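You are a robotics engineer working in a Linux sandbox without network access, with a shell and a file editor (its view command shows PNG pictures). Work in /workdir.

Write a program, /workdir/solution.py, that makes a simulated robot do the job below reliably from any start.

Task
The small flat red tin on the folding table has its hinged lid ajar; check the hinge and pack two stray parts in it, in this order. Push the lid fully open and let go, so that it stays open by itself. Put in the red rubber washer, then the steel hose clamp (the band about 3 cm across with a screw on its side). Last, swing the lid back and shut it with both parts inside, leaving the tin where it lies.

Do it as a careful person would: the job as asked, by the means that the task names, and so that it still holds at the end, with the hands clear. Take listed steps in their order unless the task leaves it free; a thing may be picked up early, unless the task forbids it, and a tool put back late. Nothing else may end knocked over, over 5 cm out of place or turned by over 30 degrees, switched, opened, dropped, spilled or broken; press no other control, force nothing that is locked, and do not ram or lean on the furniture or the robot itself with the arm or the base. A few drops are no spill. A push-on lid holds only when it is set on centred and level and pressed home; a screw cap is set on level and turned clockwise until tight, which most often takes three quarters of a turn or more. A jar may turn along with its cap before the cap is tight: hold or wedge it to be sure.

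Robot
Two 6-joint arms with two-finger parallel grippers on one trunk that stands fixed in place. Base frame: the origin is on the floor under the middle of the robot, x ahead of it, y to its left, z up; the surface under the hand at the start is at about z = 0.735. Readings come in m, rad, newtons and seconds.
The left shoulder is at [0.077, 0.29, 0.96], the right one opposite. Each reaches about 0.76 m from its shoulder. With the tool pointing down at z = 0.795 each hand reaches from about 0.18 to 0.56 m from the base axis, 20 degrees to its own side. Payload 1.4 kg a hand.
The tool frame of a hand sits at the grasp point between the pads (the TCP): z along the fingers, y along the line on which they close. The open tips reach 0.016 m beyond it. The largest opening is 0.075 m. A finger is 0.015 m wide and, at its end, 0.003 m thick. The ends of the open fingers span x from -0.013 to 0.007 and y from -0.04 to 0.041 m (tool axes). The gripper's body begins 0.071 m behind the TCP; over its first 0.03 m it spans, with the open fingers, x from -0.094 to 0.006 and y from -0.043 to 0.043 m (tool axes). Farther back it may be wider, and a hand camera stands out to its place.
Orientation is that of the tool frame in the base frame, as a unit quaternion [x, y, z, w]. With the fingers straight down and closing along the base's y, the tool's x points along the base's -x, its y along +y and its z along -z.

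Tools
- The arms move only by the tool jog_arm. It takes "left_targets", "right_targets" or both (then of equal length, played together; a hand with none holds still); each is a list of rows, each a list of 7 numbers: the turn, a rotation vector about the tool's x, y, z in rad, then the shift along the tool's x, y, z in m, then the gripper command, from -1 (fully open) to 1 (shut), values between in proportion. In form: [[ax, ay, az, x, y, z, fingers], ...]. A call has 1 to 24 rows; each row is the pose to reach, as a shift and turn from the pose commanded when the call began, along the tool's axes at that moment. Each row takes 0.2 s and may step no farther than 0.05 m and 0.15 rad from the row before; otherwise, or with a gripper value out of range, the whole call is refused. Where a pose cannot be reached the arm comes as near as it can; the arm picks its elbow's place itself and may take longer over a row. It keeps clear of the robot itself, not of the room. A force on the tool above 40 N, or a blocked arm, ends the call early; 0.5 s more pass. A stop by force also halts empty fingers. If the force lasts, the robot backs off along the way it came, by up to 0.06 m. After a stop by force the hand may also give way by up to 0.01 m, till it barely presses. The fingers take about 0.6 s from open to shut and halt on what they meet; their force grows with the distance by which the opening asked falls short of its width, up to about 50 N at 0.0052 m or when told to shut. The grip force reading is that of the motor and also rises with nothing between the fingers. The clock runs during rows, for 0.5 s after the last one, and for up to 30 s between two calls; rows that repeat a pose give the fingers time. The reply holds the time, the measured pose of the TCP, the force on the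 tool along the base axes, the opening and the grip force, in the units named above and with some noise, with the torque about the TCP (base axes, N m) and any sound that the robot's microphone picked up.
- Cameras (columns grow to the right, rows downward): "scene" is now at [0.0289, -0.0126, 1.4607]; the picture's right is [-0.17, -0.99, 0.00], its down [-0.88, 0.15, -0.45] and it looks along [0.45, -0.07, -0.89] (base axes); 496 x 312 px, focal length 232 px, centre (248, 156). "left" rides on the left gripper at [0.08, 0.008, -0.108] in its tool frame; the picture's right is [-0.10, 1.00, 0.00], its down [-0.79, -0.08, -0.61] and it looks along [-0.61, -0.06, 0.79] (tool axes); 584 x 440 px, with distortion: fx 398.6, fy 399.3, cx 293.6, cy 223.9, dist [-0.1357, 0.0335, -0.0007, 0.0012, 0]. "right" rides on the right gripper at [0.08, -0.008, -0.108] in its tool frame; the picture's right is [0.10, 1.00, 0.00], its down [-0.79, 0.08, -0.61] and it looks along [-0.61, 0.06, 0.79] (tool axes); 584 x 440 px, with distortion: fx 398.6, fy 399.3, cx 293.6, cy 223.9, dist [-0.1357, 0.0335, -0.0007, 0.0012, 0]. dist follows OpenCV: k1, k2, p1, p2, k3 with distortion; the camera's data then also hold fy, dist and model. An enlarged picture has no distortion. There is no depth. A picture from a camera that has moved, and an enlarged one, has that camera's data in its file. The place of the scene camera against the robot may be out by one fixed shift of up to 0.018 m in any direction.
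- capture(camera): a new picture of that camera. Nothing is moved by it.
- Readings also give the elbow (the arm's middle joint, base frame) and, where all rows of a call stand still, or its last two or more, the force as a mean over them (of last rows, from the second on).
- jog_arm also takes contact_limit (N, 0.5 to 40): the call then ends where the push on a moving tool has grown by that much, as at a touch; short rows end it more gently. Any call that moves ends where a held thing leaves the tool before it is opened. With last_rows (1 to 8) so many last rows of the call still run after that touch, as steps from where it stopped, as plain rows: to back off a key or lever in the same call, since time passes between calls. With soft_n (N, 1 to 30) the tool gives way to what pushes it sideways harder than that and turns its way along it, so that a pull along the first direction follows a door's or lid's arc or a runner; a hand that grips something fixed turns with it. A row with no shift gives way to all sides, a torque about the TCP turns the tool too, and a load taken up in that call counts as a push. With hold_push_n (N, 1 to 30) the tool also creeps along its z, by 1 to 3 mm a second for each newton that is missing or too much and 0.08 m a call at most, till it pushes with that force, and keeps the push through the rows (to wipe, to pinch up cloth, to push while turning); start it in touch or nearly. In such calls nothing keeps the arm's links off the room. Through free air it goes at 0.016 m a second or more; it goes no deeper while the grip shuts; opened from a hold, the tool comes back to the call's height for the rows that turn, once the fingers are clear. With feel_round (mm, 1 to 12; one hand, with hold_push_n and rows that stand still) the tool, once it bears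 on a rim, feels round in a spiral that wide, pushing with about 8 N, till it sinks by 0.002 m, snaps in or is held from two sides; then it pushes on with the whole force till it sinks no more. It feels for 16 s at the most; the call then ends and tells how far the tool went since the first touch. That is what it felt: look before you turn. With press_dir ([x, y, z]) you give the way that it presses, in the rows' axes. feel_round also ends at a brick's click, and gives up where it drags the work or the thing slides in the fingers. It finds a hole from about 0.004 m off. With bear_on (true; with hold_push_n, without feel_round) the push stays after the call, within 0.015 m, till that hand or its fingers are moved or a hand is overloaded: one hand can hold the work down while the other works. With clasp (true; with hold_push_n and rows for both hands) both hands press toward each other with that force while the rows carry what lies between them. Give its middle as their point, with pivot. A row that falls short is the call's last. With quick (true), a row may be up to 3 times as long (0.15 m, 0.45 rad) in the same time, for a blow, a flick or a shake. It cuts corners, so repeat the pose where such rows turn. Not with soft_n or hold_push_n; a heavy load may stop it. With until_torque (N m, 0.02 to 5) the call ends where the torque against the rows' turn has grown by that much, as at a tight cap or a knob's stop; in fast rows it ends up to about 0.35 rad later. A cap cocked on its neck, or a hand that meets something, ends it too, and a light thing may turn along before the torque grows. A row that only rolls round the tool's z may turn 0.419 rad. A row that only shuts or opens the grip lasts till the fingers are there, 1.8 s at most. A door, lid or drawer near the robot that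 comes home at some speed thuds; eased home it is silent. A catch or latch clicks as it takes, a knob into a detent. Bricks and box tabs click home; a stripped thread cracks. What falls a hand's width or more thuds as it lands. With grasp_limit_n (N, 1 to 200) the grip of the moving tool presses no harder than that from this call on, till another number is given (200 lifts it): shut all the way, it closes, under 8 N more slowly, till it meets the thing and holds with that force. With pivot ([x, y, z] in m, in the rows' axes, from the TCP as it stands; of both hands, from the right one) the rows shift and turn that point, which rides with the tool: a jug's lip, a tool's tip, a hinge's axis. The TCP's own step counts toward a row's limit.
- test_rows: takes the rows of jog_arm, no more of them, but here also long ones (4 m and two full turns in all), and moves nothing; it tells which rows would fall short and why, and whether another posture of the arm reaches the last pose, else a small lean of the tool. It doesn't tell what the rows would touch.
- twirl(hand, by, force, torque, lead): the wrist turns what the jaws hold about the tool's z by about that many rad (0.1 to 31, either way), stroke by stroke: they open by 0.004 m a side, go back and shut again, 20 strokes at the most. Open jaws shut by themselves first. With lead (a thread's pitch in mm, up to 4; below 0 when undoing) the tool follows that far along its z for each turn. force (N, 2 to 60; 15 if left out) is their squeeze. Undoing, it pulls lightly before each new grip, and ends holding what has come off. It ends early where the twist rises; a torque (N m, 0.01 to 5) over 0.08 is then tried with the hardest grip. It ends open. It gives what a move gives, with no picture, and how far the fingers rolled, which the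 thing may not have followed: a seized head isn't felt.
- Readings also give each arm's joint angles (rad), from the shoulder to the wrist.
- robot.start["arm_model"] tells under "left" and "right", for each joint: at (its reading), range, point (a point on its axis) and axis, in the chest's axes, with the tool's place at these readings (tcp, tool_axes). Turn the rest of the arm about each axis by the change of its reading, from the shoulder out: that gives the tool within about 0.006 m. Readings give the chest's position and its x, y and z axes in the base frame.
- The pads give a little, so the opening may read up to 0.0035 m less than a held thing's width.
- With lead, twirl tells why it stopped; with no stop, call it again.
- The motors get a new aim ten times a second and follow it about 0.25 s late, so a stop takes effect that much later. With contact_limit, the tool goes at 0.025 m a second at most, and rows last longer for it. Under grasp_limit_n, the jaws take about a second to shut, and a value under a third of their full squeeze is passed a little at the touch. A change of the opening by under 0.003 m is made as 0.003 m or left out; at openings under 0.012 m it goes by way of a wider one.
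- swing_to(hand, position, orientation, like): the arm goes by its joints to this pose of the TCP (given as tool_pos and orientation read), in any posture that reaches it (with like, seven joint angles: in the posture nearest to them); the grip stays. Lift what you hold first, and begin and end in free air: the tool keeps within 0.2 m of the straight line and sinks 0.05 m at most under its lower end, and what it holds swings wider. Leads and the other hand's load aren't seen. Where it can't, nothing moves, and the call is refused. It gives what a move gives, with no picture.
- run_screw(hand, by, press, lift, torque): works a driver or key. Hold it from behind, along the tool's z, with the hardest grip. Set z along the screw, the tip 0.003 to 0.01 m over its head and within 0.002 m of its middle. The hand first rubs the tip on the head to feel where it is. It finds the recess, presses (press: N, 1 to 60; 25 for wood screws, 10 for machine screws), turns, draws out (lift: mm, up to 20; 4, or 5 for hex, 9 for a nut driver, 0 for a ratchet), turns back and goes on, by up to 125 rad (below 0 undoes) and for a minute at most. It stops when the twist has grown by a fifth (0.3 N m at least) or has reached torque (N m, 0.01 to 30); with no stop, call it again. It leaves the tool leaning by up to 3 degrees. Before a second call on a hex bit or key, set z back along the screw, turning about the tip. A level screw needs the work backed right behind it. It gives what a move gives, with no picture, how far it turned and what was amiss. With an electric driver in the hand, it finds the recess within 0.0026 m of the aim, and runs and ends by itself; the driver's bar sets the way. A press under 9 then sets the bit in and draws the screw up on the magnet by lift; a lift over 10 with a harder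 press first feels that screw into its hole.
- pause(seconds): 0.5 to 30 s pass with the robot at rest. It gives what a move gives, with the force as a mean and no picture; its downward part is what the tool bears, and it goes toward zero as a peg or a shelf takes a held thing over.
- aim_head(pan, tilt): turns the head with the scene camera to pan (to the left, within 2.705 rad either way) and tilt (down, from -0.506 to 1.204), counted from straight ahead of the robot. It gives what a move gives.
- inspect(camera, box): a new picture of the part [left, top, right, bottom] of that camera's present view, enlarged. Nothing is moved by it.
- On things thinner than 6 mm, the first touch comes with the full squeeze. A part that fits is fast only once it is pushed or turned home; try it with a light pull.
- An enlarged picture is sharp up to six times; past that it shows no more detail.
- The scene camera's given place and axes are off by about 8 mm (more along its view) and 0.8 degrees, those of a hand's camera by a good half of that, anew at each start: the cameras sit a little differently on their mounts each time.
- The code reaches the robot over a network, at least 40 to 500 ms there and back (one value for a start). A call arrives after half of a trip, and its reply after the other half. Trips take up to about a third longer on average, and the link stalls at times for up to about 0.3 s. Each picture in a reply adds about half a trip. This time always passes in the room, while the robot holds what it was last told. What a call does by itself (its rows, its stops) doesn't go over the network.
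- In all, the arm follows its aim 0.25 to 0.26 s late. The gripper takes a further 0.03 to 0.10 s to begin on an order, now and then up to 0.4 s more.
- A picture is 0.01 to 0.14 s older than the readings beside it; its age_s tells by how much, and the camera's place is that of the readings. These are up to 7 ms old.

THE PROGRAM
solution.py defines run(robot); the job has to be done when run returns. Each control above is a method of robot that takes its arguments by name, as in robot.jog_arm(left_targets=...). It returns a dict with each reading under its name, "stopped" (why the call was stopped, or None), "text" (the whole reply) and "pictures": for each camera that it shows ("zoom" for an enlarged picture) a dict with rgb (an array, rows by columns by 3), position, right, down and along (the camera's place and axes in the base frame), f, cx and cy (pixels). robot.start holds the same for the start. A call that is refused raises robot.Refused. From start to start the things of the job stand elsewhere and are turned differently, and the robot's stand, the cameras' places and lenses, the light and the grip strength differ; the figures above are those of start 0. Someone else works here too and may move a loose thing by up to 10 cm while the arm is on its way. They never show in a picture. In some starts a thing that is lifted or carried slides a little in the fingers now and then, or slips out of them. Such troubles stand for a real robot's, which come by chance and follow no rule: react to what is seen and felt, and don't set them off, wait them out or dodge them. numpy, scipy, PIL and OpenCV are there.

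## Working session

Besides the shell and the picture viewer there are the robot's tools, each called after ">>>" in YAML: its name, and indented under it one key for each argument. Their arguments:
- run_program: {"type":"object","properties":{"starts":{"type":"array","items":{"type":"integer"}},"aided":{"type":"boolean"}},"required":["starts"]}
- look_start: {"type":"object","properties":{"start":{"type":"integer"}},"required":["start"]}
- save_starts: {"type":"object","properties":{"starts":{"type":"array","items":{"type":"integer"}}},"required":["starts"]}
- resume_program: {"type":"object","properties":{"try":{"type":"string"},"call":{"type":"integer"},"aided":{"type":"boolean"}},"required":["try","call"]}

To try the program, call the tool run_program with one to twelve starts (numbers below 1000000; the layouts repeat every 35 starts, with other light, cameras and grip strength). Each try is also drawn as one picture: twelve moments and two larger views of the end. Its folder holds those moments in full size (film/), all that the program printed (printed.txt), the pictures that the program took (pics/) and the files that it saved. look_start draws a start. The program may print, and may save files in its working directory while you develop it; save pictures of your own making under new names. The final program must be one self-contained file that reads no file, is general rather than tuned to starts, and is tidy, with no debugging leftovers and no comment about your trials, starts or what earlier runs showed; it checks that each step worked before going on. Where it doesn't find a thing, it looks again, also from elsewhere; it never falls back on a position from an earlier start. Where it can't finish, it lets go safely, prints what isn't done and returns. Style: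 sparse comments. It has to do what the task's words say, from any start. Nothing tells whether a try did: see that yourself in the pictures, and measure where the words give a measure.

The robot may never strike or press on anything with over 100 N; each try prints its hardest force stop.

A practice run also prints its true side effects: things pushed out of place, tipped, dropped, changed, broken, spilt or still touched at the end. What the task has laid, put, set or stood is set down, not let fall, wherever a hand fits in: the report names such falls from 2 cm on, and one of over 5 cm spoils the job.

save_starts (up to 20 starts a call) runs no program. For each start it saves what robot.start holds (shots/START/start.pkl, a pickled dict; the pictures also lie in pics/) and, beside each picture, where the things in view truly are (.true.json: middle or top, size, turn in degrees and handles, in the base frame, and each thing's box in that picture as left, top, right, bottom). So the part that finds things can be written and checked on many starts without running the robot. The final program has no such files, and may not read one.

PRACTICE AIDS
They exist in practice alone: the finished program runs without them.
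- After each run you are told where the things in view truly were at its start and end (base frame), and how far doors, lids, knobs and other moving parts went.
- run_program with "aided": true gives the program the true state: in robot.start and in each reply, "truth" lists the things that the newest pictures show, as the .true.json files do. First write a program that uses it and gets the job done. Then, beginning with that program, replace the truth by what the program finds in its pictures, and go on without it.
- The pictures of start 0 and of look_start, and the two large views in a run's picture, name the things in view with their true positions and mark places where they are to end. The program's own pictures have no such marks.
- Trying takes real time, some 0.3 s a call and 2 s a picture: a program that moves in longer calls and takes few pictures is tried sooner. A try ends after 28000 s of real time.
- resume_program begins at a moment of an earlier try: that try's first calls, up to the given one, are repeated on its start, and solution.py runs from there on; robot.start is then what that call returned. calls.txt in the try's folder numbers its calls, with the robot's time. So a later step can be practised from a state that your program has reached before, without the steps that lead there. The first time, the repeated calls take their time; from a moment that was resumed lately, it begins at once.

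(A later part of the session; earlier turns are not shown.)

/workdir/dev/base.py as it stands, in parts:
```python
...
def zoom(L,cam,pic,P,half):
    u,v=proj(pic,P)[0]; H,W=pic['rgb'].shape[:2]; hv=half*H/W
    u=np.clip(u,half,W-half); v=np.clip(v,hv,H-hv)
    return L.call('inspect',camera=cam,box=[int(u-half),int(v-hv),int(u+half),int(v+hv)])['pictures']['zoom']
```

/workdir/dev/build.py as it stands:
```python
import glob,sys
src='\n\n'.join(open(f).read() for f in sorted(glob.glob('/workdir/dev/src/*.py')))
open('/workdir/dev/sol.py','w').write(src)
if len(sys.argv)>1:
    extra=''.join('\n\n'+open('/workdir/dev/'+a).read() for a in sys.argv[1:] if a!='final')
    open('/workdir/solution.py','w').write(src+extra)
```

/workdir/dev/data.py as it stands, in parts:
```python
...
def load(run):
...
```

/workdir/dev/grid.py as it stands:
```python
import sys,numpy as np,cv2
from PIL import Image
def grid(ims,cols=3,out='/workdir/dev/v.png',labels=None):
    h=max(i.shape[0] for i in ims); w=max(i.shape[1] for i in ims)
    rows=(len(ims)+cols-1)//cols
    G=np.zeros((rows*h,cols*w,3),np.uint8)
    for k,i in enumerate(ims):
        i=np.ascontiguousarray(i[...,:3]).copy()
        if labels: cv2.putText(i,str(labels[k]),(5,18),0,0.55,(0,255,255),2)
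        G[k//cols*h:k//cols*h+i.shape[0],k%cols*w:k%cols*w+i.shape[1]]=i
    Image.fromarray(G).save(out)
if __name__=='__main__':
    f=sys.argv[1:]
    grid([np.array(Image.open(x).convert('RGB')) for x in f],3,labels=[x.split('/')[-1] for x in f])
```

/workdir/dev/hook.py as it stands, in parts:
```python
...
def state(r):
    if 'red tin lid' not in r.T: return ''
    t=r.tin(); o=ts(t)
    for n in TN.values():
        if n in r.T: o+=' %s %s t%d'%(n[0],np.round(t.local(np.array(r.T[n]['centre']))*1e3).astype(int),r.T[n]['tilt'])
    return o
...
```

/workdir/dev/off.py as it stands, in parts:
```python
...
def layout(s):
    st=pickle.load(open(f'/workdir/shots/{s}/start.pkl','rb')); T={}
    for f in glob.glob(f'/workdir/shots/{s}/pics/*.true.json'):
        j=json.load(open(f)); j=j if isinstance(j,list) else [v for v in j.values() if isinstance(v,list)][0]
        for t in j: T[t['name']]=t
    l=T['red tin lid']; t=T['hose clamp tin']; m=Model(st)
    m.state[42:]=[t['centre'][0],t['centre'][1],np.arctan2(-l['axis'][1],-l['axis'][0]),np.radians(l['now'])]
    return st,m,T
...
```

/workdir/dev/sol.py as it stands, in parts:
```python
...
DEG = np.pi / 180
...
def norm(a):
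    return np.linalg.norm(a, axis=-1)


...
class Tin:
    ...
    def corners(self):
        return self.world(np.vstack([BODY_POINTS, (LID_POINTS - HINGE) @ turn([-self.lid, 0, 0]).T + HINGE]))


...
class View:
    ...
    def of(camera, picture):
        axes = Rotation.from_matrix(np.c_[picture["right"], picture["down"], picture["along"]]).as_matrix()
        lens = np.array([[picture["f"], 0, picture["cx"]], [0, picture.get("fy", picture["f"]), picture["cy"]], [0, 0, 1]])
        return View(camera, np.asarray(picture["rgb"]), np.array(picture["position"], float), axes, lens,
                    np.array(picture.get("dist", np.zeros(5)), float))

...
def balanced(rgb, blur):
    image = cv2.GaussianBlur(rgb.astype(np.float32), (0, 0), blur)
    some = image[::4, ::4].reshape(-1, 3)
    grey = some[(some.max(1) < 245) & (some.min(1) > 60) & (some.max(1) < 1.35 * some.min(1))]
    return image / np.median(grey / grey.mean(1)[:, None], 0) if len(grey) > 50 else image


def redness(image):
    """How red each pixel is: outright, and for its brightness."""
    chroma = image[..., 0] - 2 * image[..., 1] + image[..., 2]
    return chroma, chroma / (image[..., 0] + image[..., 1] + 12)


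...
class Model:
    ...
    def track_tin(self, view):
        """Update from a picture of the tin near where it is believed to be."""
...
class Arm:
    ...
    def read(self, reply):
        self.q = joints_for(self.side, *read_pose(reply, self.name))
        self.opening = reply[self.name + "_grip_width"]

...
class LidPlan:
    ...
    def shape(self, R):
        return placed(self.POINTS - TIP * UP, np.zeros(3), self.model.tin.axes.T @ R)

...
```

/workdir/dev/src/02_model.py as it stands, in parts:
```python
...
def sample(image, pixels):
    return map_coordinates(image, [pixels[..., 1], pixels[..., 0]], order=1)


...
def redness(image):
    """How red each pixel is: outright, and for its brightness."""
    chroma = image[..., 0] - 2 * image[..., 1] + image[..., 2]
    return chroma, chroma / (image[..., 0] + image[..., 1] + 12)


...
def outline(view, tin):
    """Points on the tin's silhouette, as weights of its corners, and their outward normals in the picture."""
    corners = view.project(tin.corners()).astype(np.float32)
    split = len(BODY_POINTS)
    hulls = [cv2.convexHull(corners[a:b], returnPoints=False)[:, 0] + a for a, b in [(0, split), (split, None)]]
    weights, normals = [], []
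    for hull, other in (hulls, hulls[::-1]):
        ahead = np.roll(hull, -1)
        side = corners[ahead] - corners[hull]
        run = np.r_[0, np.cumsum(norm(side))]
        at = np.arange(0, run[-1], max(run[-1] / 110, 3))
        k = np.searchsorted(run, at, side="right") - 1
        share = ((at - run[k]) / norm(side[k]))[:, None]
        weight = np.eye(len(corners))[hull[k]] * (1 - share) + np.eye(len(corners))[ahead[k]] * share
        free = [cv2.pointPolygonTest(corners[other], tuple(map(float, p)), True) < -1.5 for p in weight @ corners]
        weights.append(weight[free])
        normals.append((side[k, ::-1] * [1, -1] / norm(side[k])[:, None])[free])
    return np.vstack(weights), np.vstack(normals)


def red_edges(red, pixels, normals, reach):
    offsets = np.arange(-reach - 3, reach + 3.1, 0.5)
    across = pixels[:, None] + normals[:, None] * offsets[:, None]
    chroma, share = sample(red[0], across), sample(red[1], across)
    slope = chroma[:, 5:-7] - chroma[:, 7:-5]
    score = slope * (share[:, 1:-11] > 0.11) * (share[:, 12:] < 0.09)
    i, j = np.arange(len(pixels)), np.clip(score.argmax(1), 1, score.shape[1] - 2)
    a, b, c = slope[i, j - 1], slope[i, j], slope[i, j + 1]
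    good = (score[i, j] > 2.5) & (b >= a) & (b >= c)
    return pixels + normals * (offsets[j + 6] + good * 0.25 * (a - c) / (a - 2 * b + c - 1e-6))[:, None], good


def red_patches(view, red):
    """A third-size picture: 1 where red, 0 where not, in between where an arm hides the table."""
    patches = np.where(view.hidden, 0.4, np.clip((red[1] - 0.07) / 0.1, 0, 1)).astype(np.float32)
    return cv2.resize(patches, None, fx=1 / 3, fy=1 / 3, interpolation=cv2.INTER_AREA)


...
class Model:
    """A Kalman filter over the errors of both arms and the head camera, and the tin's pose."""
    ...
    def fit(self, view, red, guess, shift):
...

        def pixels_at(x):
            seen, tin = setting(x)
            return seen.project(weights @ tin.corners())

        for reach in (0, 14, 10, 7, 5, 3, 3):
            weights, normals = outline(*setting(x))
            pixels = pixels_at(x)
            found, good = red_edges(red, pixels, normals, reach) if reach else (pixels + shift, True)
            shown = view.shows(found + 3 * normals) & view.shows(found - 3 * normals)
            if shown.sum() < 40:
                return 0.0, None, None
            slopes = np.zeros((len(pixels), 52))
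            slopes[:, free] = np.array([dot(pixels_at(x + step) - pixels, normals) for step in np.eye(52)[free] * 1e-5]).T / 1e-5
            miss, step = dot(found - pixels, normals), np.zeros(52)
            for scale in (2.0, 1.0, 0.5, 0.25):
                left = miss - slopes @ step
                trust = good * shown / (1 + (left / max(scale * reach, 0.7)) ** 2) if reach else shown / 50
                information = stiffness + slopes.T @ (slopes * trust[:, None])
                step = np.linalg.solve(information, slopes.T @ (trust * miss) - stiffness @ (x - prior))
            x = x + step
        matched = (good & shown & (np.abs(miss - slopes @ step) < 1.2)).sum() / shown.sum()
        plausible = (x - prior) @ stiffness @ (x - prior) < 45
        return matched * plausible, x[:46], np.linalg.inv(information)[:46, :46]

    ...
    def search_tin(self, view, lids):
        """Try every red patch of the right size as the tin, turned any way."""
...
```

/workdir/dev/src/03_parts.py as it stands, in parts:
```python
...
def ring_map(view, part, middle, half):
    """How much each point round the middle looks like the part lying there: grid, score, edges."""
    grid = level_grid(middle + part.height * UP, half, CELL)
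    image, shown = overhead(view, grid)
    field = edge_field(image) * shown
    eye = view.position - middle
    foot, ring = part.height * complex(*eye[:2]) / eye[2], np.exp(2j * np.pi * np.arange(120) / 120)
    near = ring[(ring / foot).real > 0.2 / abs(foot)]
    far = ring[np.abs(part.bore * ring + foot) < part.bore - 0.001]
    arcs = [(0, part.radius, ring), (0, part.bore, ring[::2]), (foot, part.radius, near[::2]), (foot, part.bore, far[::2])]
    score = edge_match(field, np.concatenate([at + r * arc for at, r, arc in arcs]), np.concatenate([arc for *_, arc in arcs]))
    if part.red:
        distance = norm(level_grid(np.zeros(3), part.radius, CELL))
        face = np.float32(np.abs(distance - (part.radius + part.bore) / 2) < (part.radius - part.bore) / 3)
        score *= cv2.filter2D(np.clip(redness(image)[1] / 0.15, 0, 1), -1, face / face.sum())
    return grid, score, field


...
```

View /workdir/dev/v.png

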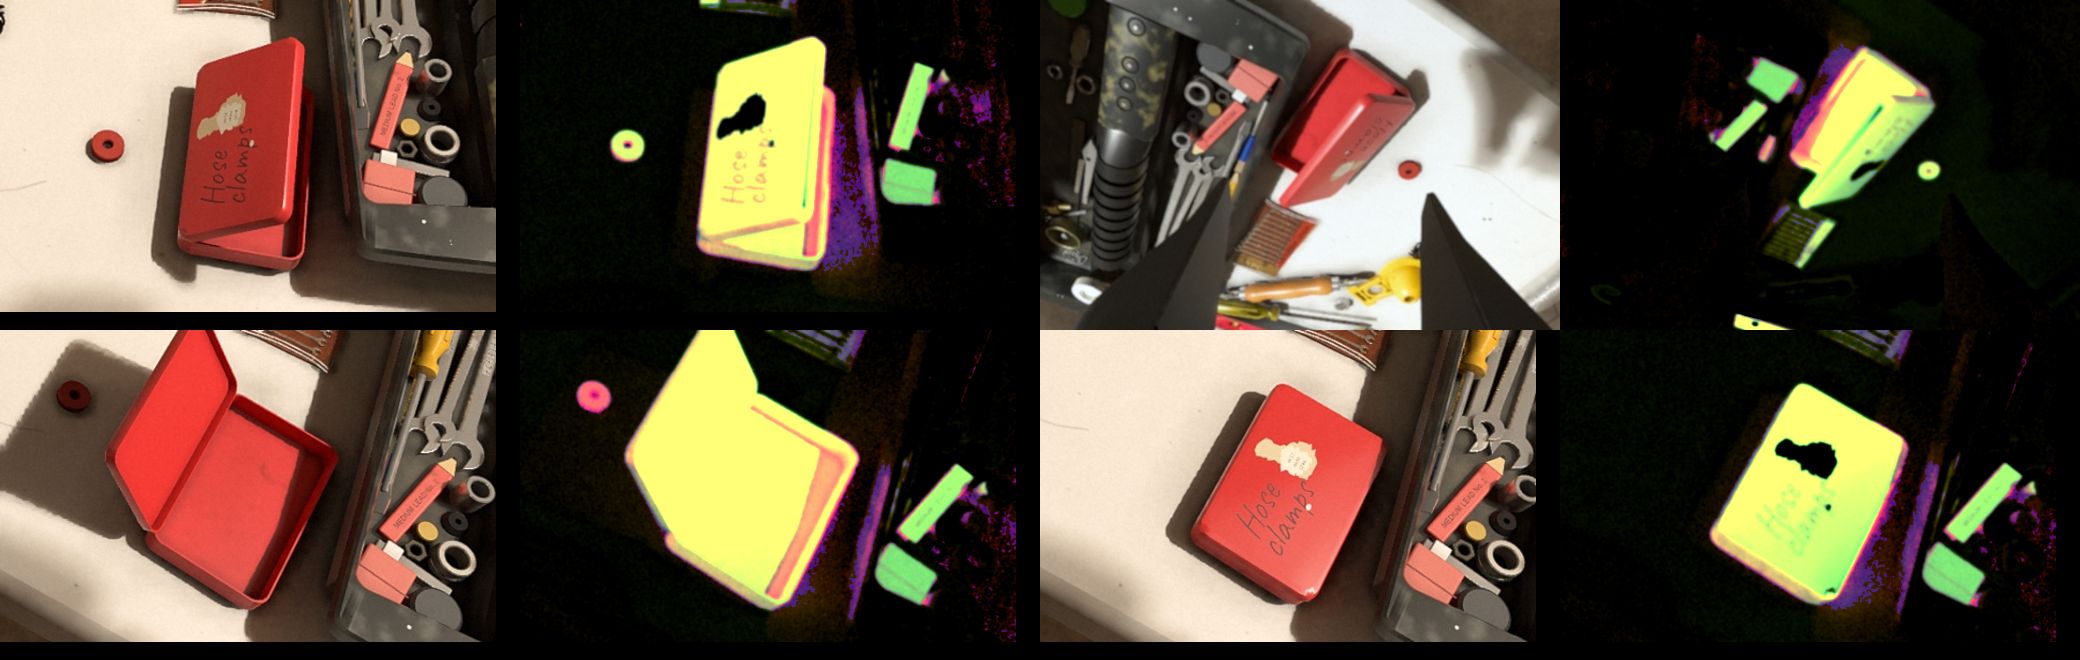

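```bash
cd /workdir/dev && cat > f1.py <<'E'
from off import *
import sol,os
from PIL import Image
def pic(f):
    j=json.load(open(f[:-4]+'.json')); j['rgb']=np.array(Image.open(f).convert('RGB')); v=View.of('scene',j); v.hidden=np.zeros(v.rgb.shape[:2],bool); return v
if __name__=='__main__':
    for f,row,cols in [('017',200,(292,330)),('017',130,(300,335)),('397',190,(290,330)),('397',250,(255,290))]:
        v=pic(f'/workdir/runs/021_start12/pics/{f}_zoom.png'); c,s=redness(balanced(v.rgb,0.8))
        print(np.round(c[row,cols[0]:cols[1]]).astype(int)); print(np.round(100*s[row,cols[0]:cols[1]]).astype(int))
    rgb=np.array(Image.open('/workdir/runs/021_start12/pics/039_right.png').convert('RGB')); c,s=redness(balanced(rgb,0.8))
    for row in (80,110,140): print(np.round(c[row,222:290:2]).astype(int)); print(np.round(100*s[row,222:290:2]).astype(int))
E
python f1.py
```

```text
[122  90  59  42  35  34  35  41  50  60  67  72  77  86  90  78  52  26  13   7   7   8   8   7   7   7   6   7   8   8   8   8   8   8   8   9   9   9]
[49 55 66 70 67 67 70 74 76 75 76 79 69 49 38 37 43 49 37 20 18 19 18 15 13 12 11 12 14 14 14 14 13 13 13 13 14 14]
[48 36 33 34 37 45 56 63 65 61 53 42 29 17  9  5  4  5  6  6  5  5  4  4  4  4  3  2  2  2  1  2  2  2  2]
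[74 68 66 70 74 77 76 74 72 68 63 56 51 44 28 15 12 14 18 17 15 12 11 11 11 10  8  6  4  4  3  4  4  4  4]
[119 119 118 119 119 118 118 120 120 119 119 119 118 118 118 118 116 114 111 110 109 108 107  99  78  51  29  16  12  11   8   7   6   6   6   7   6   5   5   5]
[35 35 35 35 35 35 35 36 36 35 35 35 35 35 35 35 34 33 32 31 30 30 32 36 46 59 62 47 35 31 25 20 17 16 17 17 16 11 10 10]
[108 107 107 107 107 105 102 101 100 100 101 102 101  99  98  98  98  98  97  97  98  98  96  92  88  84  82  86  86  75  55  35  21  15  14]
[31 30 30 30 30 29 28 28 28 27 28 28 27 27 27 27 27 26 26 26 26 26 25 24 23 21 21 23 29 38 50 53 36 26 23]
[81 80 81 81 80 76 60 35 17 15 13  7  1 -3 -3  0  4  7  6  5  5  7  8  8  8  8 15 31 55 79 94 85 63 56]
[22 22 22 22 23 23 24 29 25 13  9  5  1 -3 -2  0  5  9 10  8  8 10 11 13 12 14 28 43 49 51 47 52 64 62]
[ -3  -3   0   1   1   2   1  -1   0   6   8   8   7   7   6   7   8  11  18  30  41  47  50  54  65  95 134 155 158 159 160 160 160 160]
[-1 -1  0  0  1  2  1 -1  0  7 14 19 21 20 19 21 20 20 26 38 53 66 66 62 63 59 53 53 54 54 54 54 54 54]
[  0   1   2   4   3   6  11  16  21  26  29  32  36  41  47  51  58  82 123 152 161 159 160 158 156 151 144 144 151 156 157 152 146 134]
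[ 0  1  2  5  6 14 18 18 22 34 52 61 60 60 63 62 61 60 54 53 55 54 55 54 54 53 52 53 53 54 54 50 45 39]
```

```bash
cd /workdir/dev && python - <<'E'
p='src/02_model.py'; s=open(p).read()
s=s.replace('''    """How red each pixel is: outright, and for its brightness."""
    chroma = image[..., 0] - 2 * image[..., 1] + image[..., 2]
    return chroma, chroma / (image[..., 0] + image[..., 1] + 12)
''','''    """Each pixel's red chroma, and from 0 to 1 whether it is red paint rather than a red glow in a shadow."""
    chroma = image[..., 0] - 2 * image[..., 1] + image[..., 2]
    share = chroma / (image[..., 0] + image[..., 1] + 12)
    return chroma, np.clip(np.minimum(10 * share - 0.5, np.maximum(10 * share - 2.4, chroma / 10 - 0.9)), 0, 1)
''')
s=s.replace("chroma, share = sample(red[0], across), sample(red[1], across)","chroma, paint = sample(red[0], across), sample(red[1], across)")
s=s.replace("(share[:, 1:-11] > 0.11) * (share[:, 12:] < 0.09)","(paint[:, 1:-11] > 0.6) * (paint[:, 12:] < 0.4)")
s=s.replace("np.where(view.hidden, 0.4, np.clip((red[1] - 0.07) / 0.1, 0, 1))","np.where(view.hidden, 0.4, red[1])")
open(p,'w').write(s)
p='src/03_parts.py'; s=open(p).read()
s=s.replace("np.clip(redness(image)[1] / 0.15, 0, 1)","redness(image)[1]")
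open(p,'w').write(s)
E
python build.py; cat > f2.py <<'E'
from f1 import *
import re
_f=Model.fit; MS=[]
def g(s,*a):
    r=_f(s,*a); MS.append(round(float(r[0]),2)); return r
Model.fit=g
st,_,_=layout(0)
for run,fs in [('021_start12',['006','009','012','016','017','036','037','185','188','191','192','389','393','396','397']),('021_start4',None),('020_start13',None)]:
    fs=fs or [f[-12:-9] for f in sorted(glob.glob(f'/workdir/runs/{run}/pics/*zoom.png'))][:2]
    for f in fs:
        m=Model(st); MS.clear(); v=pic(f'/workdir/runs/{run}/pics/{f}_zoom.png'); m.search_tin(v,np.array([0,25,45,65,90,110,130])*DEG); t=m.tin
        print(run,f,round(v.lens[0,0]),MS,np.round([t.x,t.y,t.yaw/DEG,t.lid/DEG],2))
E
OMP_NUM_THREADS=1 python f2.py
```

```text
021_start12 006 584 [0.91, 0.67, 0.72, 0.0, 0.0, 0.91] [  0.43  -0.14 355.01  45.19]
021_start12 009 579 [0.83, 0.0, 0.66, 0.0, 0.83, 0.73] [ 0.43 -0.14 -4.43 44.56]
021_start12 012 579 [0.0, 0.0, 0.0, 0.92, 0.92, 0.0] [  0.42  -0.14 174.54   7.83]
021_start12 016 584 [0.93, 0.73, 0.66, 0.0, 0.93, 0.66] [  0.43  -0.14 355.04  45.21]
021_start12 017 1350 [0.82, 0.53, 0.69, 0.3, 0.84, 0.82] [  0.43  -0.14 354.73  45.57]
021_start12 036 596 [0.9, 0.65, 0.0, 0.0, 0.64, 0.89] [ 0.43 -0.14 -4.93 45.  ]
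021_start12 037 1350 [0.85, 0.56, 0.67, 0.45, 0.84, 0.84] [  0.43  -0.14 354.76  45.42]
021_start12 185 596 [0.69, 0.43, 0.34, 0.0, 0.0, 0.26] [  0.42  -0.13  -4.19 128.7 ]
021_start12 188 596 [0.76, 0.47, 0.43, 0.3, 0.0, 0.0] [  0.42  -0.13  -4.19 127.53]
021_start12 191 592 [0.84, 0.19, 0.18, 0.16, 0.42, 0.28] [  0.43  -0.13  -5.5  130.13]
021_start12 192 1240 [0.94, 0.52, 0.24, 0.63, 0.79, 0.78] [  0.42  -0.13 354.46 130.28]
021_start12 389 596 [0.0, 0.0, 0.0, 0.0, 0.0, 0.0] [0. 0. 0. 0.]
021_start12 393 596 [0.0, 0.0, 0.0, 0.0, 0.0, 0.65] [  0.42  -0.13  -4.5  -13.58]
021_start12 396 596 [0.0, 0.0, 0.0, 0.0, 0.0, 0.0] [0. 0. 0. 0.]
021_start12 397 1254 [0.58, 0.72, 0.44, 0.58, 0.58, 0.5] [  0.43  -0.13 174.71  -1.01]
021_start4 006 580 [0.95, 0.76, 0.0, 0.73, 0.0, 0.0] [  0.37  -0.04 224.08  44.84]
021_start4 007 1290 [1.0, 0.77, 0.69, 0.85, 1.0, 0.69] [  0.36  -0.04 223.88  44.38]
020_start13 006 583 [0.91, 0.66, 0.0, 0.0, 0.91, 0.91] [ 0.39 -0.03 13.83 45.33]
020_start13 007 1311 [1.0, 0.71, 0.72, 0.82, 0.99, 1.0] [ 0.38 -0.03 14.16 44.38]
```

```bash
cd /workdir/dev && cat > f3.py <<'E'
from f1 import *
from grid import grid
import sol
st,_,_=layout(0); ims=[]
_r=sol.red_edges; LASTE=[]
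def re_(red,px,n,reach):
    o=_r(red,px,n,reach); LASTE[:]=[px,n,*o]; return o
sol.red_edges=re_
for f,lid in [('397',0),('389',0),('017',45),('185',130)]:
    m=Model(st); v=pic(f'/workdir/runs/021_start12/pics/{f}_zoom.png'); m.state[42:]=[0.425,-0.134,-5*DEG,lid*DEG]
    m.spread[42:,42:]=np.diag([0.01,0.01,3*DEG,60*DEG])**2
    print(m.track_tin(v),m.tin)
    px,n,found,good=LASTE; c=px.mean(0); k=3 if v.lens[0,0]<700 else 1.6
    M=np.array([[k,0,260-k*c[0]],[0,k,240-k*c[1]]]); im=cv2.warpAffine(v.rgb,M,(520,480),flags=cv2.INTER_CUBIC)
    for a,b,g,nn in zip(px,found,good,n):
        ok=g and abs((b-a)@nn)<1.2
        cv2.circle(im,tuple(np.int32(M@np.r_[a,1]).tolist()),2,(0,255,0) if ok else (255,255,0) if g else (0,120,255),-1)
    ims.append(im)
grid(ims,4)
E
OMP_NUM_THREADS=1 python f3.py
```

```text
0.0 Tin(x=np.float64(0.425), y=np.float64(-0.134), yaw=np.float64(-0.08726646259971647), lid=np.float64(0.0))
0.0 Tin(x=np.float64(0.425), y=np.float64(-0.134), yaw=np.float64(-0.08726646259971647), lid=np.float64(0.0))
0.8191489361702128 Tin(x=np.float64(0.42667519209760996), y=np.float64(-0.13601218235333443), yaw=np.float64(-0.09055404248084645), lid=np.float64(0.7951212819212788))
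0.7079646017699115 Tin(x=np.float64(0.4248799100649163), y=np.float64(-0.1341376111422135), yaw=np.float64(-0.07397918617166209), lid=np.float64(2.245172608441702))
```

View /workdir/dev/v.png

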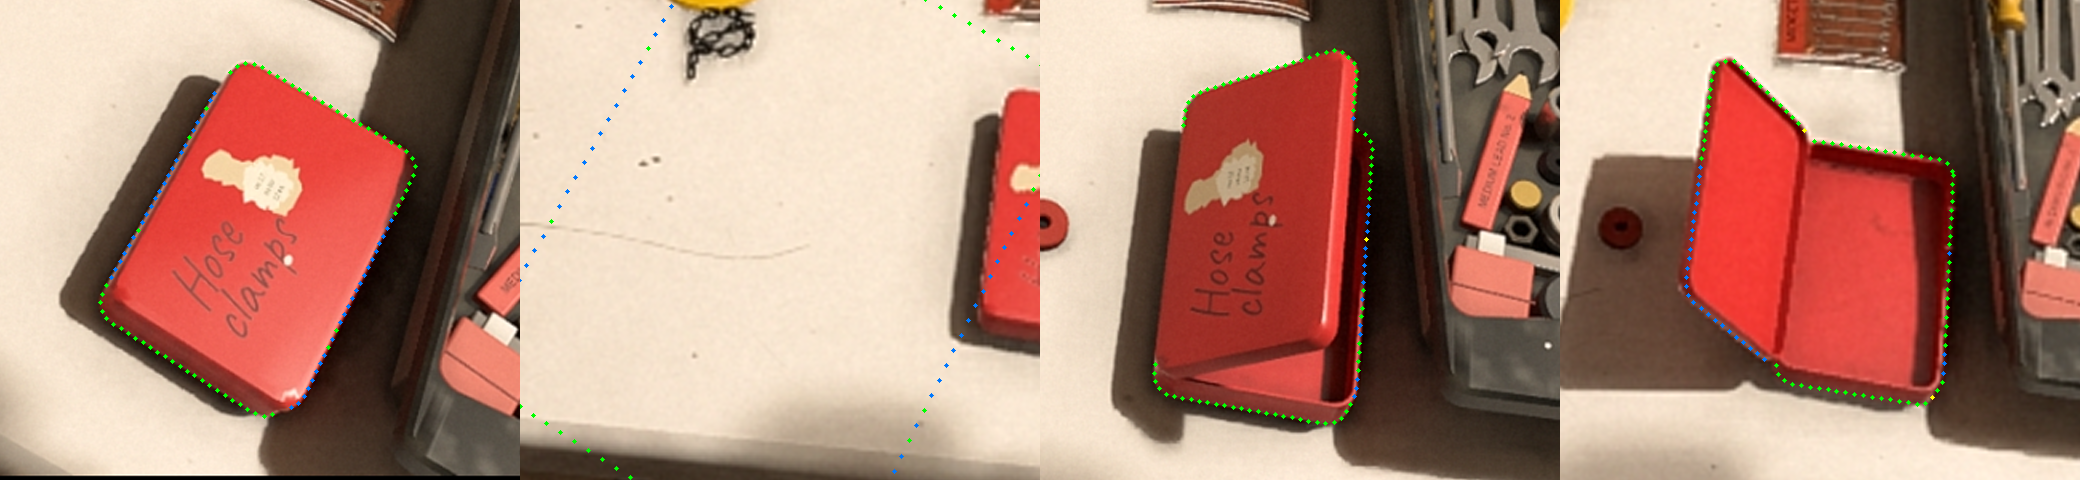

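```bash
cd /workdir/dev && python - <<'E'
p='src/02_model.py'; s=open(p).read()
a=s.index("def red_edges("); b=s.index("def red_patches(")
s=s[:a]+'''def red_edges(red, pixels, normals, reach):
    """Where red paint ends along each normal, and a weight: low where red bleeds into a dark shadow, 0 for no edge."""
    offsets = np.arange(-reach - 3, reach + 6.1, 0.5)
    across = pixels[:, None] + normals[:, None] * offsets[:, None]
    chroma, paint = sample(red[0], across), sample(red[1], across)
    slope = chroma[:, 5:-13] - chroma[:, 7:-11]
    weight = (slope > 2.5) * (paint[:, 1:-17] > 0.6) * np.where(paint[:, 12:-6] < 0.4, 1, 0.3 * (paint[:, 18:] < 0.4))
    weight[:, 1:-1] *= (slope[:, 1:-1] >= slope[:, :-2]) & (slope[:, 1:-1] >= slope[:, 2:])
    i, j = np.arange(len(pixels)), (slope * weight**2)[:, 1:-1].argmax(1) + 1
    a, b, c = slope[i, j - 1], slope[i, j], slope[i, j + 1]
    between = (weight[i, j] > 0) * 0.25 * (a - c) / (a - 2 * b + c - 1e-6)
    return pixels + normals * (offsets[j + 6] + between)[:, None], weight[i, j]


'''+s[b:]
s=s.replace("matched = (good & shown & (np.abs(miss - slopes @ step) < 1.2)).sum() / shown.sum()","matched = ((good > 0) & (good * (miss - slopes @ step) ** 2 < 1.5))[shown].mean()")
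s=s.replace("else (pixels + shift, True)","else (pixels + shift, 1)")
open(p,'w').write(s)
E
python build.py; export OMP_NUM_THREADS=1; python f2.py; sed -i 's/ok=g and abs((b-a)@nn)<1.2/ok=g and g*((b-a)@nn)**2<1.5/; s/(0,255,0) if ok else/((0,255,0) if g==1 else (255,255,255)) if ok else/' f3.py; python f3.py
```

```text
021_start12 006 584 [0.91, 0.71, 0.71, 0.0, 0.0, 0.91] [  0.43  -0.14 355.06  45.13]
021_start12 009 579 [0.86, 0.0, 0.68, 0.0, 0.86, 0.74] [ 0.43 -0.14 -4.42 44.57]
021_start12 012 579 [0.0, 0.0, 0.0, 0.91, 0.91, 0.0] [  0.42  -0.14 174.57   9.45]
021_start12 016 584 [0.93, 0.74, 0.69, 0.0, 0.93, 0.7] [  0.43  -0.14 355.04  45.21]
021_start12 017 1350 [0.99, 0.67, 0.81, 0.56, 0.99, 0.99] [  0.43  -0.14 354.76  45.59]
021_start12 036 596 [0.93, 0.66, 0.0, 0.0, 0.67, 0.93] [ 0.43 -0.14 -4.9  44.99]
021_start12 037 1350 [0.99, 0.66, 0.78, 0.45, 1.0, 0.99] [  0.43  -0.14 354.78  45.41]
021_start12 185 596 [0.88, 0.52, 0.42, 0.0, 0.0, 0.25] [  0.43  -0.13  -4.1  128.56]
021_start12 188 596 [0.81, 0.5, 0.5, 0.33, 0.0, 0.0] [  0.42  -0.13  -4.2  127.59]
021_start12 191 592 [0.85, 0.27, 0.31, 0.26, 0.26, 0.31] [  0.43  -0.13  -5.52 130.24]
021_start12 192 1240 [0.99, 0.54, 0.38, 0.72, 0.94, 0.94] [  0.42  -0.13 354.47 130.29]
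021_start12 389 596 [0.0, 0.0, 0.0, 0.0, 0.0, 0.0] [0. 0. 0. 0.]
021_start12 393 596 [0.0, 0.0, 0.0, 0.0, 0.0, 0.67] [ 0.41 -0.13 -4.6  38.34]
021_start12 396 596 [0.0, 0.0, 0.0, 0.0, 0.0, 0.0] [0. 0. 0. 0.]
021_start12 397 1254 [0.73, 0.89, 0.59, 0.63, 0.74, 0.5] [  0.43  -0.13 174.73  -1.04]
021_start4 006 580 [0.95, 0.79, 0.0, 0.67, 0.0, 0.0] [  0.37  -0.04 224.09  44.84]
021_start4 007 1290 [1.0, 0.77, 0.69, 0.86, 1.0, 0.69] [  0.36  -0.04 223.88  44.38]
020_start13 006 583 [0.96, 0.69, 0.0, 0.0, 0.96, 0.96] [ 0.39 -0.03 13.87 45.25]
020_start13 007 1311 [1.0, 0.72, 0.83, 0.82, 1.0, 1.0] [ 0.38 -0.03 14.16 44.38]
0.7431192660550459 Tin(x=np.float64(0.42715547139812493), y=np.float64(-0.1339343774904813), yaw=np.float64(-0.09277138317963642), lid=np.float64(0.014665787377902034))
0.0 Tin(x=np.float64(0.425), y=np.float64(-0.134), yaw=np.float64(-0.08726646259971647), lid=np.float64(0.0))
0.9894736842105263 Tin(x=np.float64(0.4266958853432785), y=np.float64(-0.13610609685184782), yaw=np.float64(-0.09001003962810446), lid=np.float64(0.7944206501698566))
0.8771929824561403 Tin(x=np.float64(0.4253551731362921), y=np.float64(-0.134282731517593), yaw=np.float64(-0.0727866847270688), lid=np.float64(2.2439793197564764))
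```

```bash
cd /workdir/dev && python - <<'E'
p='src/02_model.py'; s=open(p).read()
a=s.index("        free = [cv2.pointPolygonTest"); b=s.index("    return np.vstack(weights), np.vstack(normals)")
s=s[:a]+'''        normal = side[k, ::-1] * [1, -1] / norm(side[k])[:, None]
        free = [all(cv2.pointPolygonTest(corners[other], tuple(map(float, p + out * n)), True) < most
                    for out, most in [(0, 0.0), (3, -2.0)]) for p, n in zip(weight @ corners, normal)]
        weights.append(weight[free])
        normals.append(normal[free])
'''+s[b:]
open(p,'w').write(s)
E
python build.py; export OMP_NUM_THREADS=1; python f2.py && python f3.py
```

```text
021_start12 006 584 [0.95, 0.69, 0.74, 0.95, 0.8, 0.95] [  0.43  -0.13 354.66  44.31]
021_start12 009 579 [0.91, 0.69, 0.67, 0.91, 0.9, 0.71] [ 0.43 -0.13 -5.4  43.94]
021_start12 012 579 [0.95, 0.9, 1.0, 0.9, 0.93, 1.0] [ 0.42 -0.14 -5.39 42.75]
021_start12 016 584 [0.95, 0.76, 0.69, 0.94, 0.94, 0.69] [  0.43  -0.14 354.61  44.42]
021_start12 017 1350 [0.99, 0.67, 0.77, 0.81, 0.99, 0.99] [ 0.44 -0.13 -5.46 44.7 ]
021_start12 036 596 [0.95, 0.66, 0.95, 0.78, 0.66, 0.95] [ 0.43 -0.14 -5.14 44.61]
021_start12 037 1350 [0.98, 0.67, 0.76, 0.81, 0.98, 0.98] [  0.44  -0.13 354.59  44.57]
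021_start12 185 596 [0.88, 0.5, 0.42, 0.71, 0.71, 0.26] [  0.43  -0.14  -4.04 128.61]
021_start12 188 596 [0.82, 0.51, 0.5, 0.32, 0.7, 0.71] [  0.42  -0.13  -4.17 127.64]
021_start12 191 592 [0.86, 0.38, 0.33, 0.26, 0.32, 0.28] [  0.43  -0.13  -5.52 130.24]
021_start12 192 1240 [0.99, 0.54, 0.34, 0.7, 0.7, 0.7] [  0.42  -0.13 354.48 130.3 ]
021_start12 389 596 [0.94, 0.94, 0.94, 0.94, 0.94, 0.93] [ 0.43 -0.14 -5.    0.61]
021_start12 393 596 [0.98, 0.96, 0.98, 0.96, 0.96, 0.75] [ 0.43 -0.13 -5.11  0.21]
021_start12 396 596 [1.0, 1.0, 0.98, 1.0, 1.0, 1.0] [ 0.43 -0.13 -5.57 -8.8 ]
021_start12 397 1254 [0.75, 0.76, 0.67, 0.39, 0.75, 0.7] [  0.43  -0.13 354.67   0.86]
021_start4 006 580 [0.95, 0.85, 0.83, 0.74, 0.86, 0.75] [  0.37  -0.04 224.13  45.04]
021_start4 007 1290 [1.0, 0.75, 0.68, 0.84, 0.79, 0.69] [  0.36  -0.04 223.87  44.39]
020_start13 006 583 [0.97, 0.71, 0.8, 0.82, 0.97, 0.97] [ 0.39 -0.03 14.08 44.86]
020_start13 007 1311 [1.0, 0.72, 0.81, 0.82, 1.0, 1.0] [ 0.38 -0.03 14.21 44.26]
0.7543859649122807 Tin(x=np.float64(0.4270772175813083), y=np.float64(-0.13398904300932768), yaw=np.float64(-0.09295387208589177), lid=np.float64(0.015077749013875852))
0.9425287356321839 Tin(x=np.float64(0.42627617942562723), y=np.float64(-0.1343932053084845), yaw=np.float64(-0.08700565214167659), lid=np.float64(0.008440311193937329))
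0.9918032786885246 Tin(x=np.float64(0.4280371245998366), y=np.float64(-0.13422319589277676), yaw=np.float64(-0.09523919833544035), lid=np.float64(0.7803900736441662))
0.875 Tin(x=np.float64(0.42532907798374264), y=np.float64(-0.13433474303687254), yaw=np.float64(-0.07238129556857807), lid=np.float64(2.245229543803995))
```

View /workdir/dev/v.png

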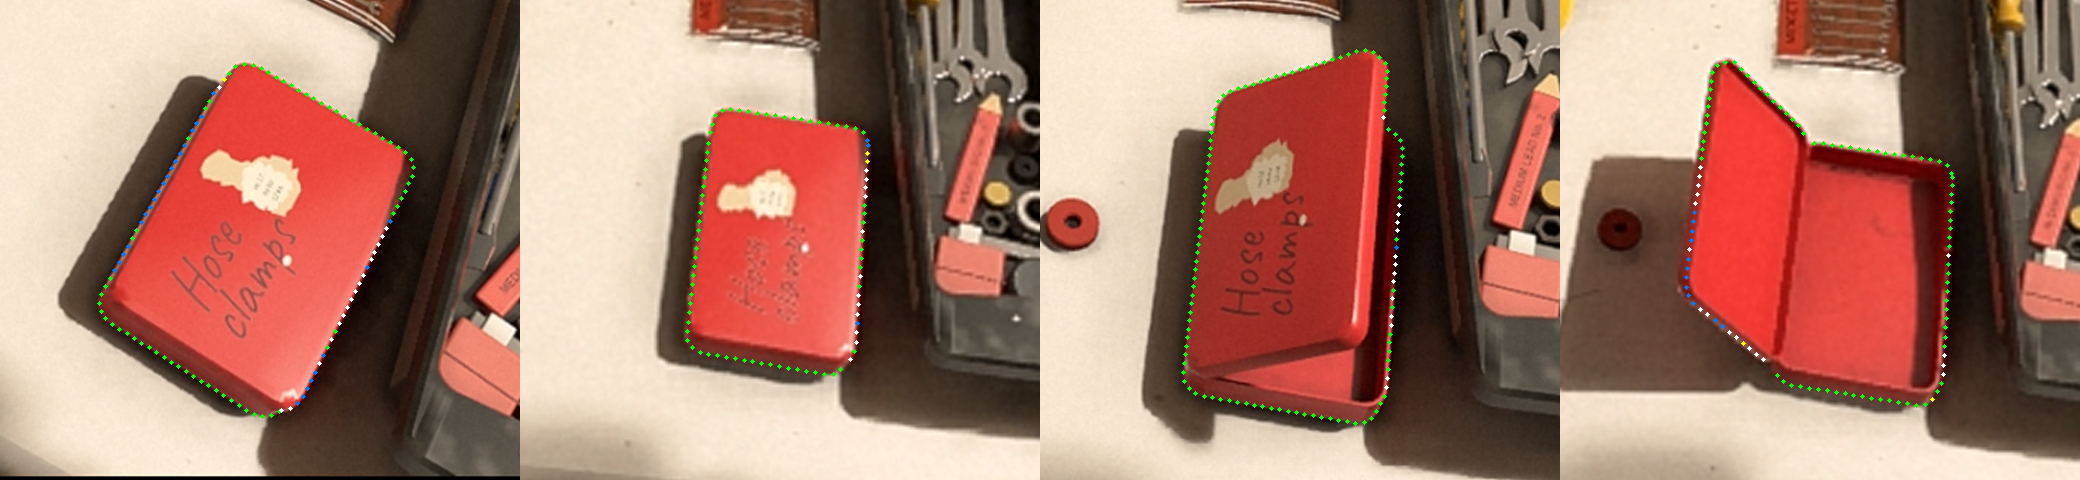

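```bash
cd /workdir && grep -B6 "FAILED 77" runs/021_start4/log.txt | cut -c1-170; echo; grep -B8 "FAILED 171" runs/021_start2/log.txt | cut -c1-170; sed -n 160,172p runs/021_start2/calls.txt | tr '\n' ';'; echo; grep -B4 "FAILED 161" runs/021_start27/log.txt | cut -c1-170;  sed -n 154,162p runs/021_start27/calls.txt | tr '\n' ';'; echo; grep -B5 -m1 "FAILED 46" runs/021_start6/log.txt | cut -c1-170; ls runs/021_start6/pics | grep png | sed -n 20,50p | tr '\n' ' '; ls runs/021_start6/film runs/021_start48/film | tr '\n' ' '; sed -n '40,47p;80,92p' runs/021_start6/calls.txt | tr '\n' ';'; sed -n '44,60p' runs/021_start48/calls.txt | tr '\n' ';'
```

```text
  close look washer [(np.float32(0.93), [-1.0, 0.5])]
   fit left [0.79, 0.81] (0.3654 -0.0370 yaw -136.6 lid 130.3)
  press left 1.6 [-2.2  1.7 -0.2] (0.3630 -0.0310 yaw -135.4 lid 130.0) n [ -51 -171    3] t0 h [-100 -177    4] t0
  grip left (0,) 0.0185 14.4
   fit left [0.86, 0.86] (0.3651 -0.0391 yaw -136.5 lid 140.0)
  grip left (0.039,) 0.0394 0.1
FAILED 77 Failed('the tin has moved') [('step', 1291), ('pack', 1248), ('carry', 1228), ('confirm_tin', 1085)] (0.3630 -0.0310 yaw -135.4 lid 130.0) n [ -48 -171    3] t0

carry hose clamp c2.3 left z [-0.17 -0.3  -0.94] y [ 0.87 -0.5   0.  ] [ 0.98 -0.17  0.  ] to [-24.   2.   4.]
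  grip left (0.047,) 0.0468 0.0
  close look hose clamp [(np.float64(0.8), [0.0, -0.5]), (np.float64(0.57), [0.0, 1.5])]
   fit left [0.81, 0.81] (0.4252 -0.1343 yaw -1.9 lid 130.6)
  press left 1.6 [ 0.1 -0.5 -0.5] (0.4260 -0.1380 yaw -2.3 lid 130.0) n [29  1  7] t0 h [ 48 173   4] t0
  grip left (0,) 0.0232 14.8
   fit left [0.75, 0.59] (0.4274 -0.1344 yaw -1.7 lid 130.4)
  grip left (0.047,) 0.047 0.1
FAILED 171 Failed('the left hand did not get to its place') [('step', 1291), ('pack', 1248), ('carry', 1230), ('go_in', 727), ('settle', 707)] (0.4260 -0.1380 yaw -2.3 li
160 236.5 s jog_arm;161 241.1 s jog_arm;162 241.2 s capture;163 242.4 s jog_arm;164 243.2 s jog_arm;165 244.1 s jog_arm;166 244.9 s jog_arm;167 245.7 s jog_arm;168 251.1 s jog_arm;169 255.5 s jog_arm;170 257.1 s jog_arm;171 258.5 s jog_arm;172 259.5 s jog_arm;
check t=270 call 153 (0.4117 -0.0182 yaw -32.2 lid 50.2) TRUE (0.4190 -0.0250 yaw -32.7 lid 50.6) n [18  5  7] t0 h [-30  -3   8] t0
lidplan 50->0 c0.0 P r [0 0] lean11@ -98 x@-108 H -
  grip right (0,) 0.0 0.1
   fit right [0.84, 0.84] (0.4123 -0.0177 yaw -32.1 lid 50.2)
FAILED 161 Failed('the right hand did not get to its place') [('step', 1281), ('swing_lid', 1194), ('push_lid', 1175), ('go_in', 727), ('settle', 707)] (0.4190 -0.0250 ya
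154 274.8 s jog_arm;155 279.3 s jog_arm;156 279.4 s capture;157 281.5 s jog_arm;158 282.3 s jog_arm;159 283.2 s jog_arm;160 284.1 s jog_arm;161 285.0 s jog_arm;162 286.0 s jog_arm;
  found hose clamp  [(0.63, 0.63, (-65, 166))] rival [(0.57, 0.57, (-93, 119)), (0.54, 0.54, (-94, 119))]
lidplan 45->130 c2.4 P r [ 0 64] lean16@ -50 x@ 135 H l [-48 -38] lean40@ 173 x@  82
  grip left (0,) 0.0 38.1
   fit left [0.74] (0.3986 -0.1082 yaw 8.8 lid 45.3)
  press left 3.5 [ 0.8 -4.9  8.8] (0.4030 -0.1050 yaw 8.6 lid 44.7) n [-92 117   3] t0 h [-67 162   4] t0
FAILED 46 Failed('the hand did not come to rest on the tin') [('step', 1287), ('swing_lid', 1193), ('hold_tin', 1170)] (0.4030 -0.1050 yaw 8.6 lid 44.7) n [-92 117   3] t
041_zoom.png 042_zoom.png 043_zoom.png 044_zoom.png 045_zoom.png 051_left.png 065_zoom.png 066_zoom.png 067_zoom.png 068_zoom.png 069_zoom.png 070_zoom.png 076_left.png 077_zoom.png 087_zoom.png 088_zoom.png 089_zoom.png 090_zoom.png 091_zoom.png 092_zoom.png 097_left.png 108_right.png 121_zoom.png 123_scene.png 124_zoom.png 125_zoom.png 126_zoom.png 127_zoom.png 128_zoom.png 129_zoom.png 130_zoom.png runs/021_start48/film: 00_0s.png 01_13s.png 02_34s.png 03_69s.png 04_87s.png 05_104s.png 06_134s.png 07_162s.png 08_197s.png 09_250s.png 10_305s.png 11_340s.png  runs/021_start6/film: 00_0s.png 01_22s.png 02_40s.png 03_74s.png 04_92s.png 05_128s.png 06_160s.png 07_203s.png 08_246s.png 09_313s.png 10_373s.png 11_447s.png 40 81.5 s capture;41 83.7 s jog_arm;42 84.7 s jog_arm;43 85.7 s jog_arm;44 86.6 s jog_arm;45 87.6 s jog_arm;46 89.4 s jog_arm;47 90.3 s jog_arm;80 160.6 s jog_arm;81 161.6 s jog_arm;82 162.8 s jog_arm;83 163.7 s jog_arm;84 165.3 s jog_arm;85 167.2 s jog_arm;86 170.8 s jog_arm;87 171.1 s capture;88 173.2 s jog_arm;89 178.8 s jog_arm;90 183.6 s jog_arm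;91 184.9 s jog_arm;92 186.9 s jog_arm;44 74.2 s jog_arm;45 74.9 s jog_arm;46 76.5 s jog_arm;47 78.1 s jog_arm;48 82.1 s jog_arm;49 82.1 s capture;50 84.0 s jog_arm;51 84.8 s jog_arm;52 85.5 s jog_arm;53 86.3 s jog_arm;54 87.1 s jog_arm;55 92.5 s jog_arm;56 97.0 s jog_arm;57 98.2 s jog_arm;58 99.8 s jog_arm;59 104.2 s jog_arm;60 105.3 s jog_arm;
```

```bash
cd /workdir/runs && python ../dev/grid.py 021_start6/film/04_92s.png 021_start6/pics/108_right.png 021_start6/pics/097_left.png 021_start48/film/04_87s.png 021_start48/pics/$(ls 021_start48/pics | grep right.png | sed -n 7p) 021_start27/pics/$(ls 021_start27/pics | grep right.png | tail -1) && echo ok
```

```text
ok
```

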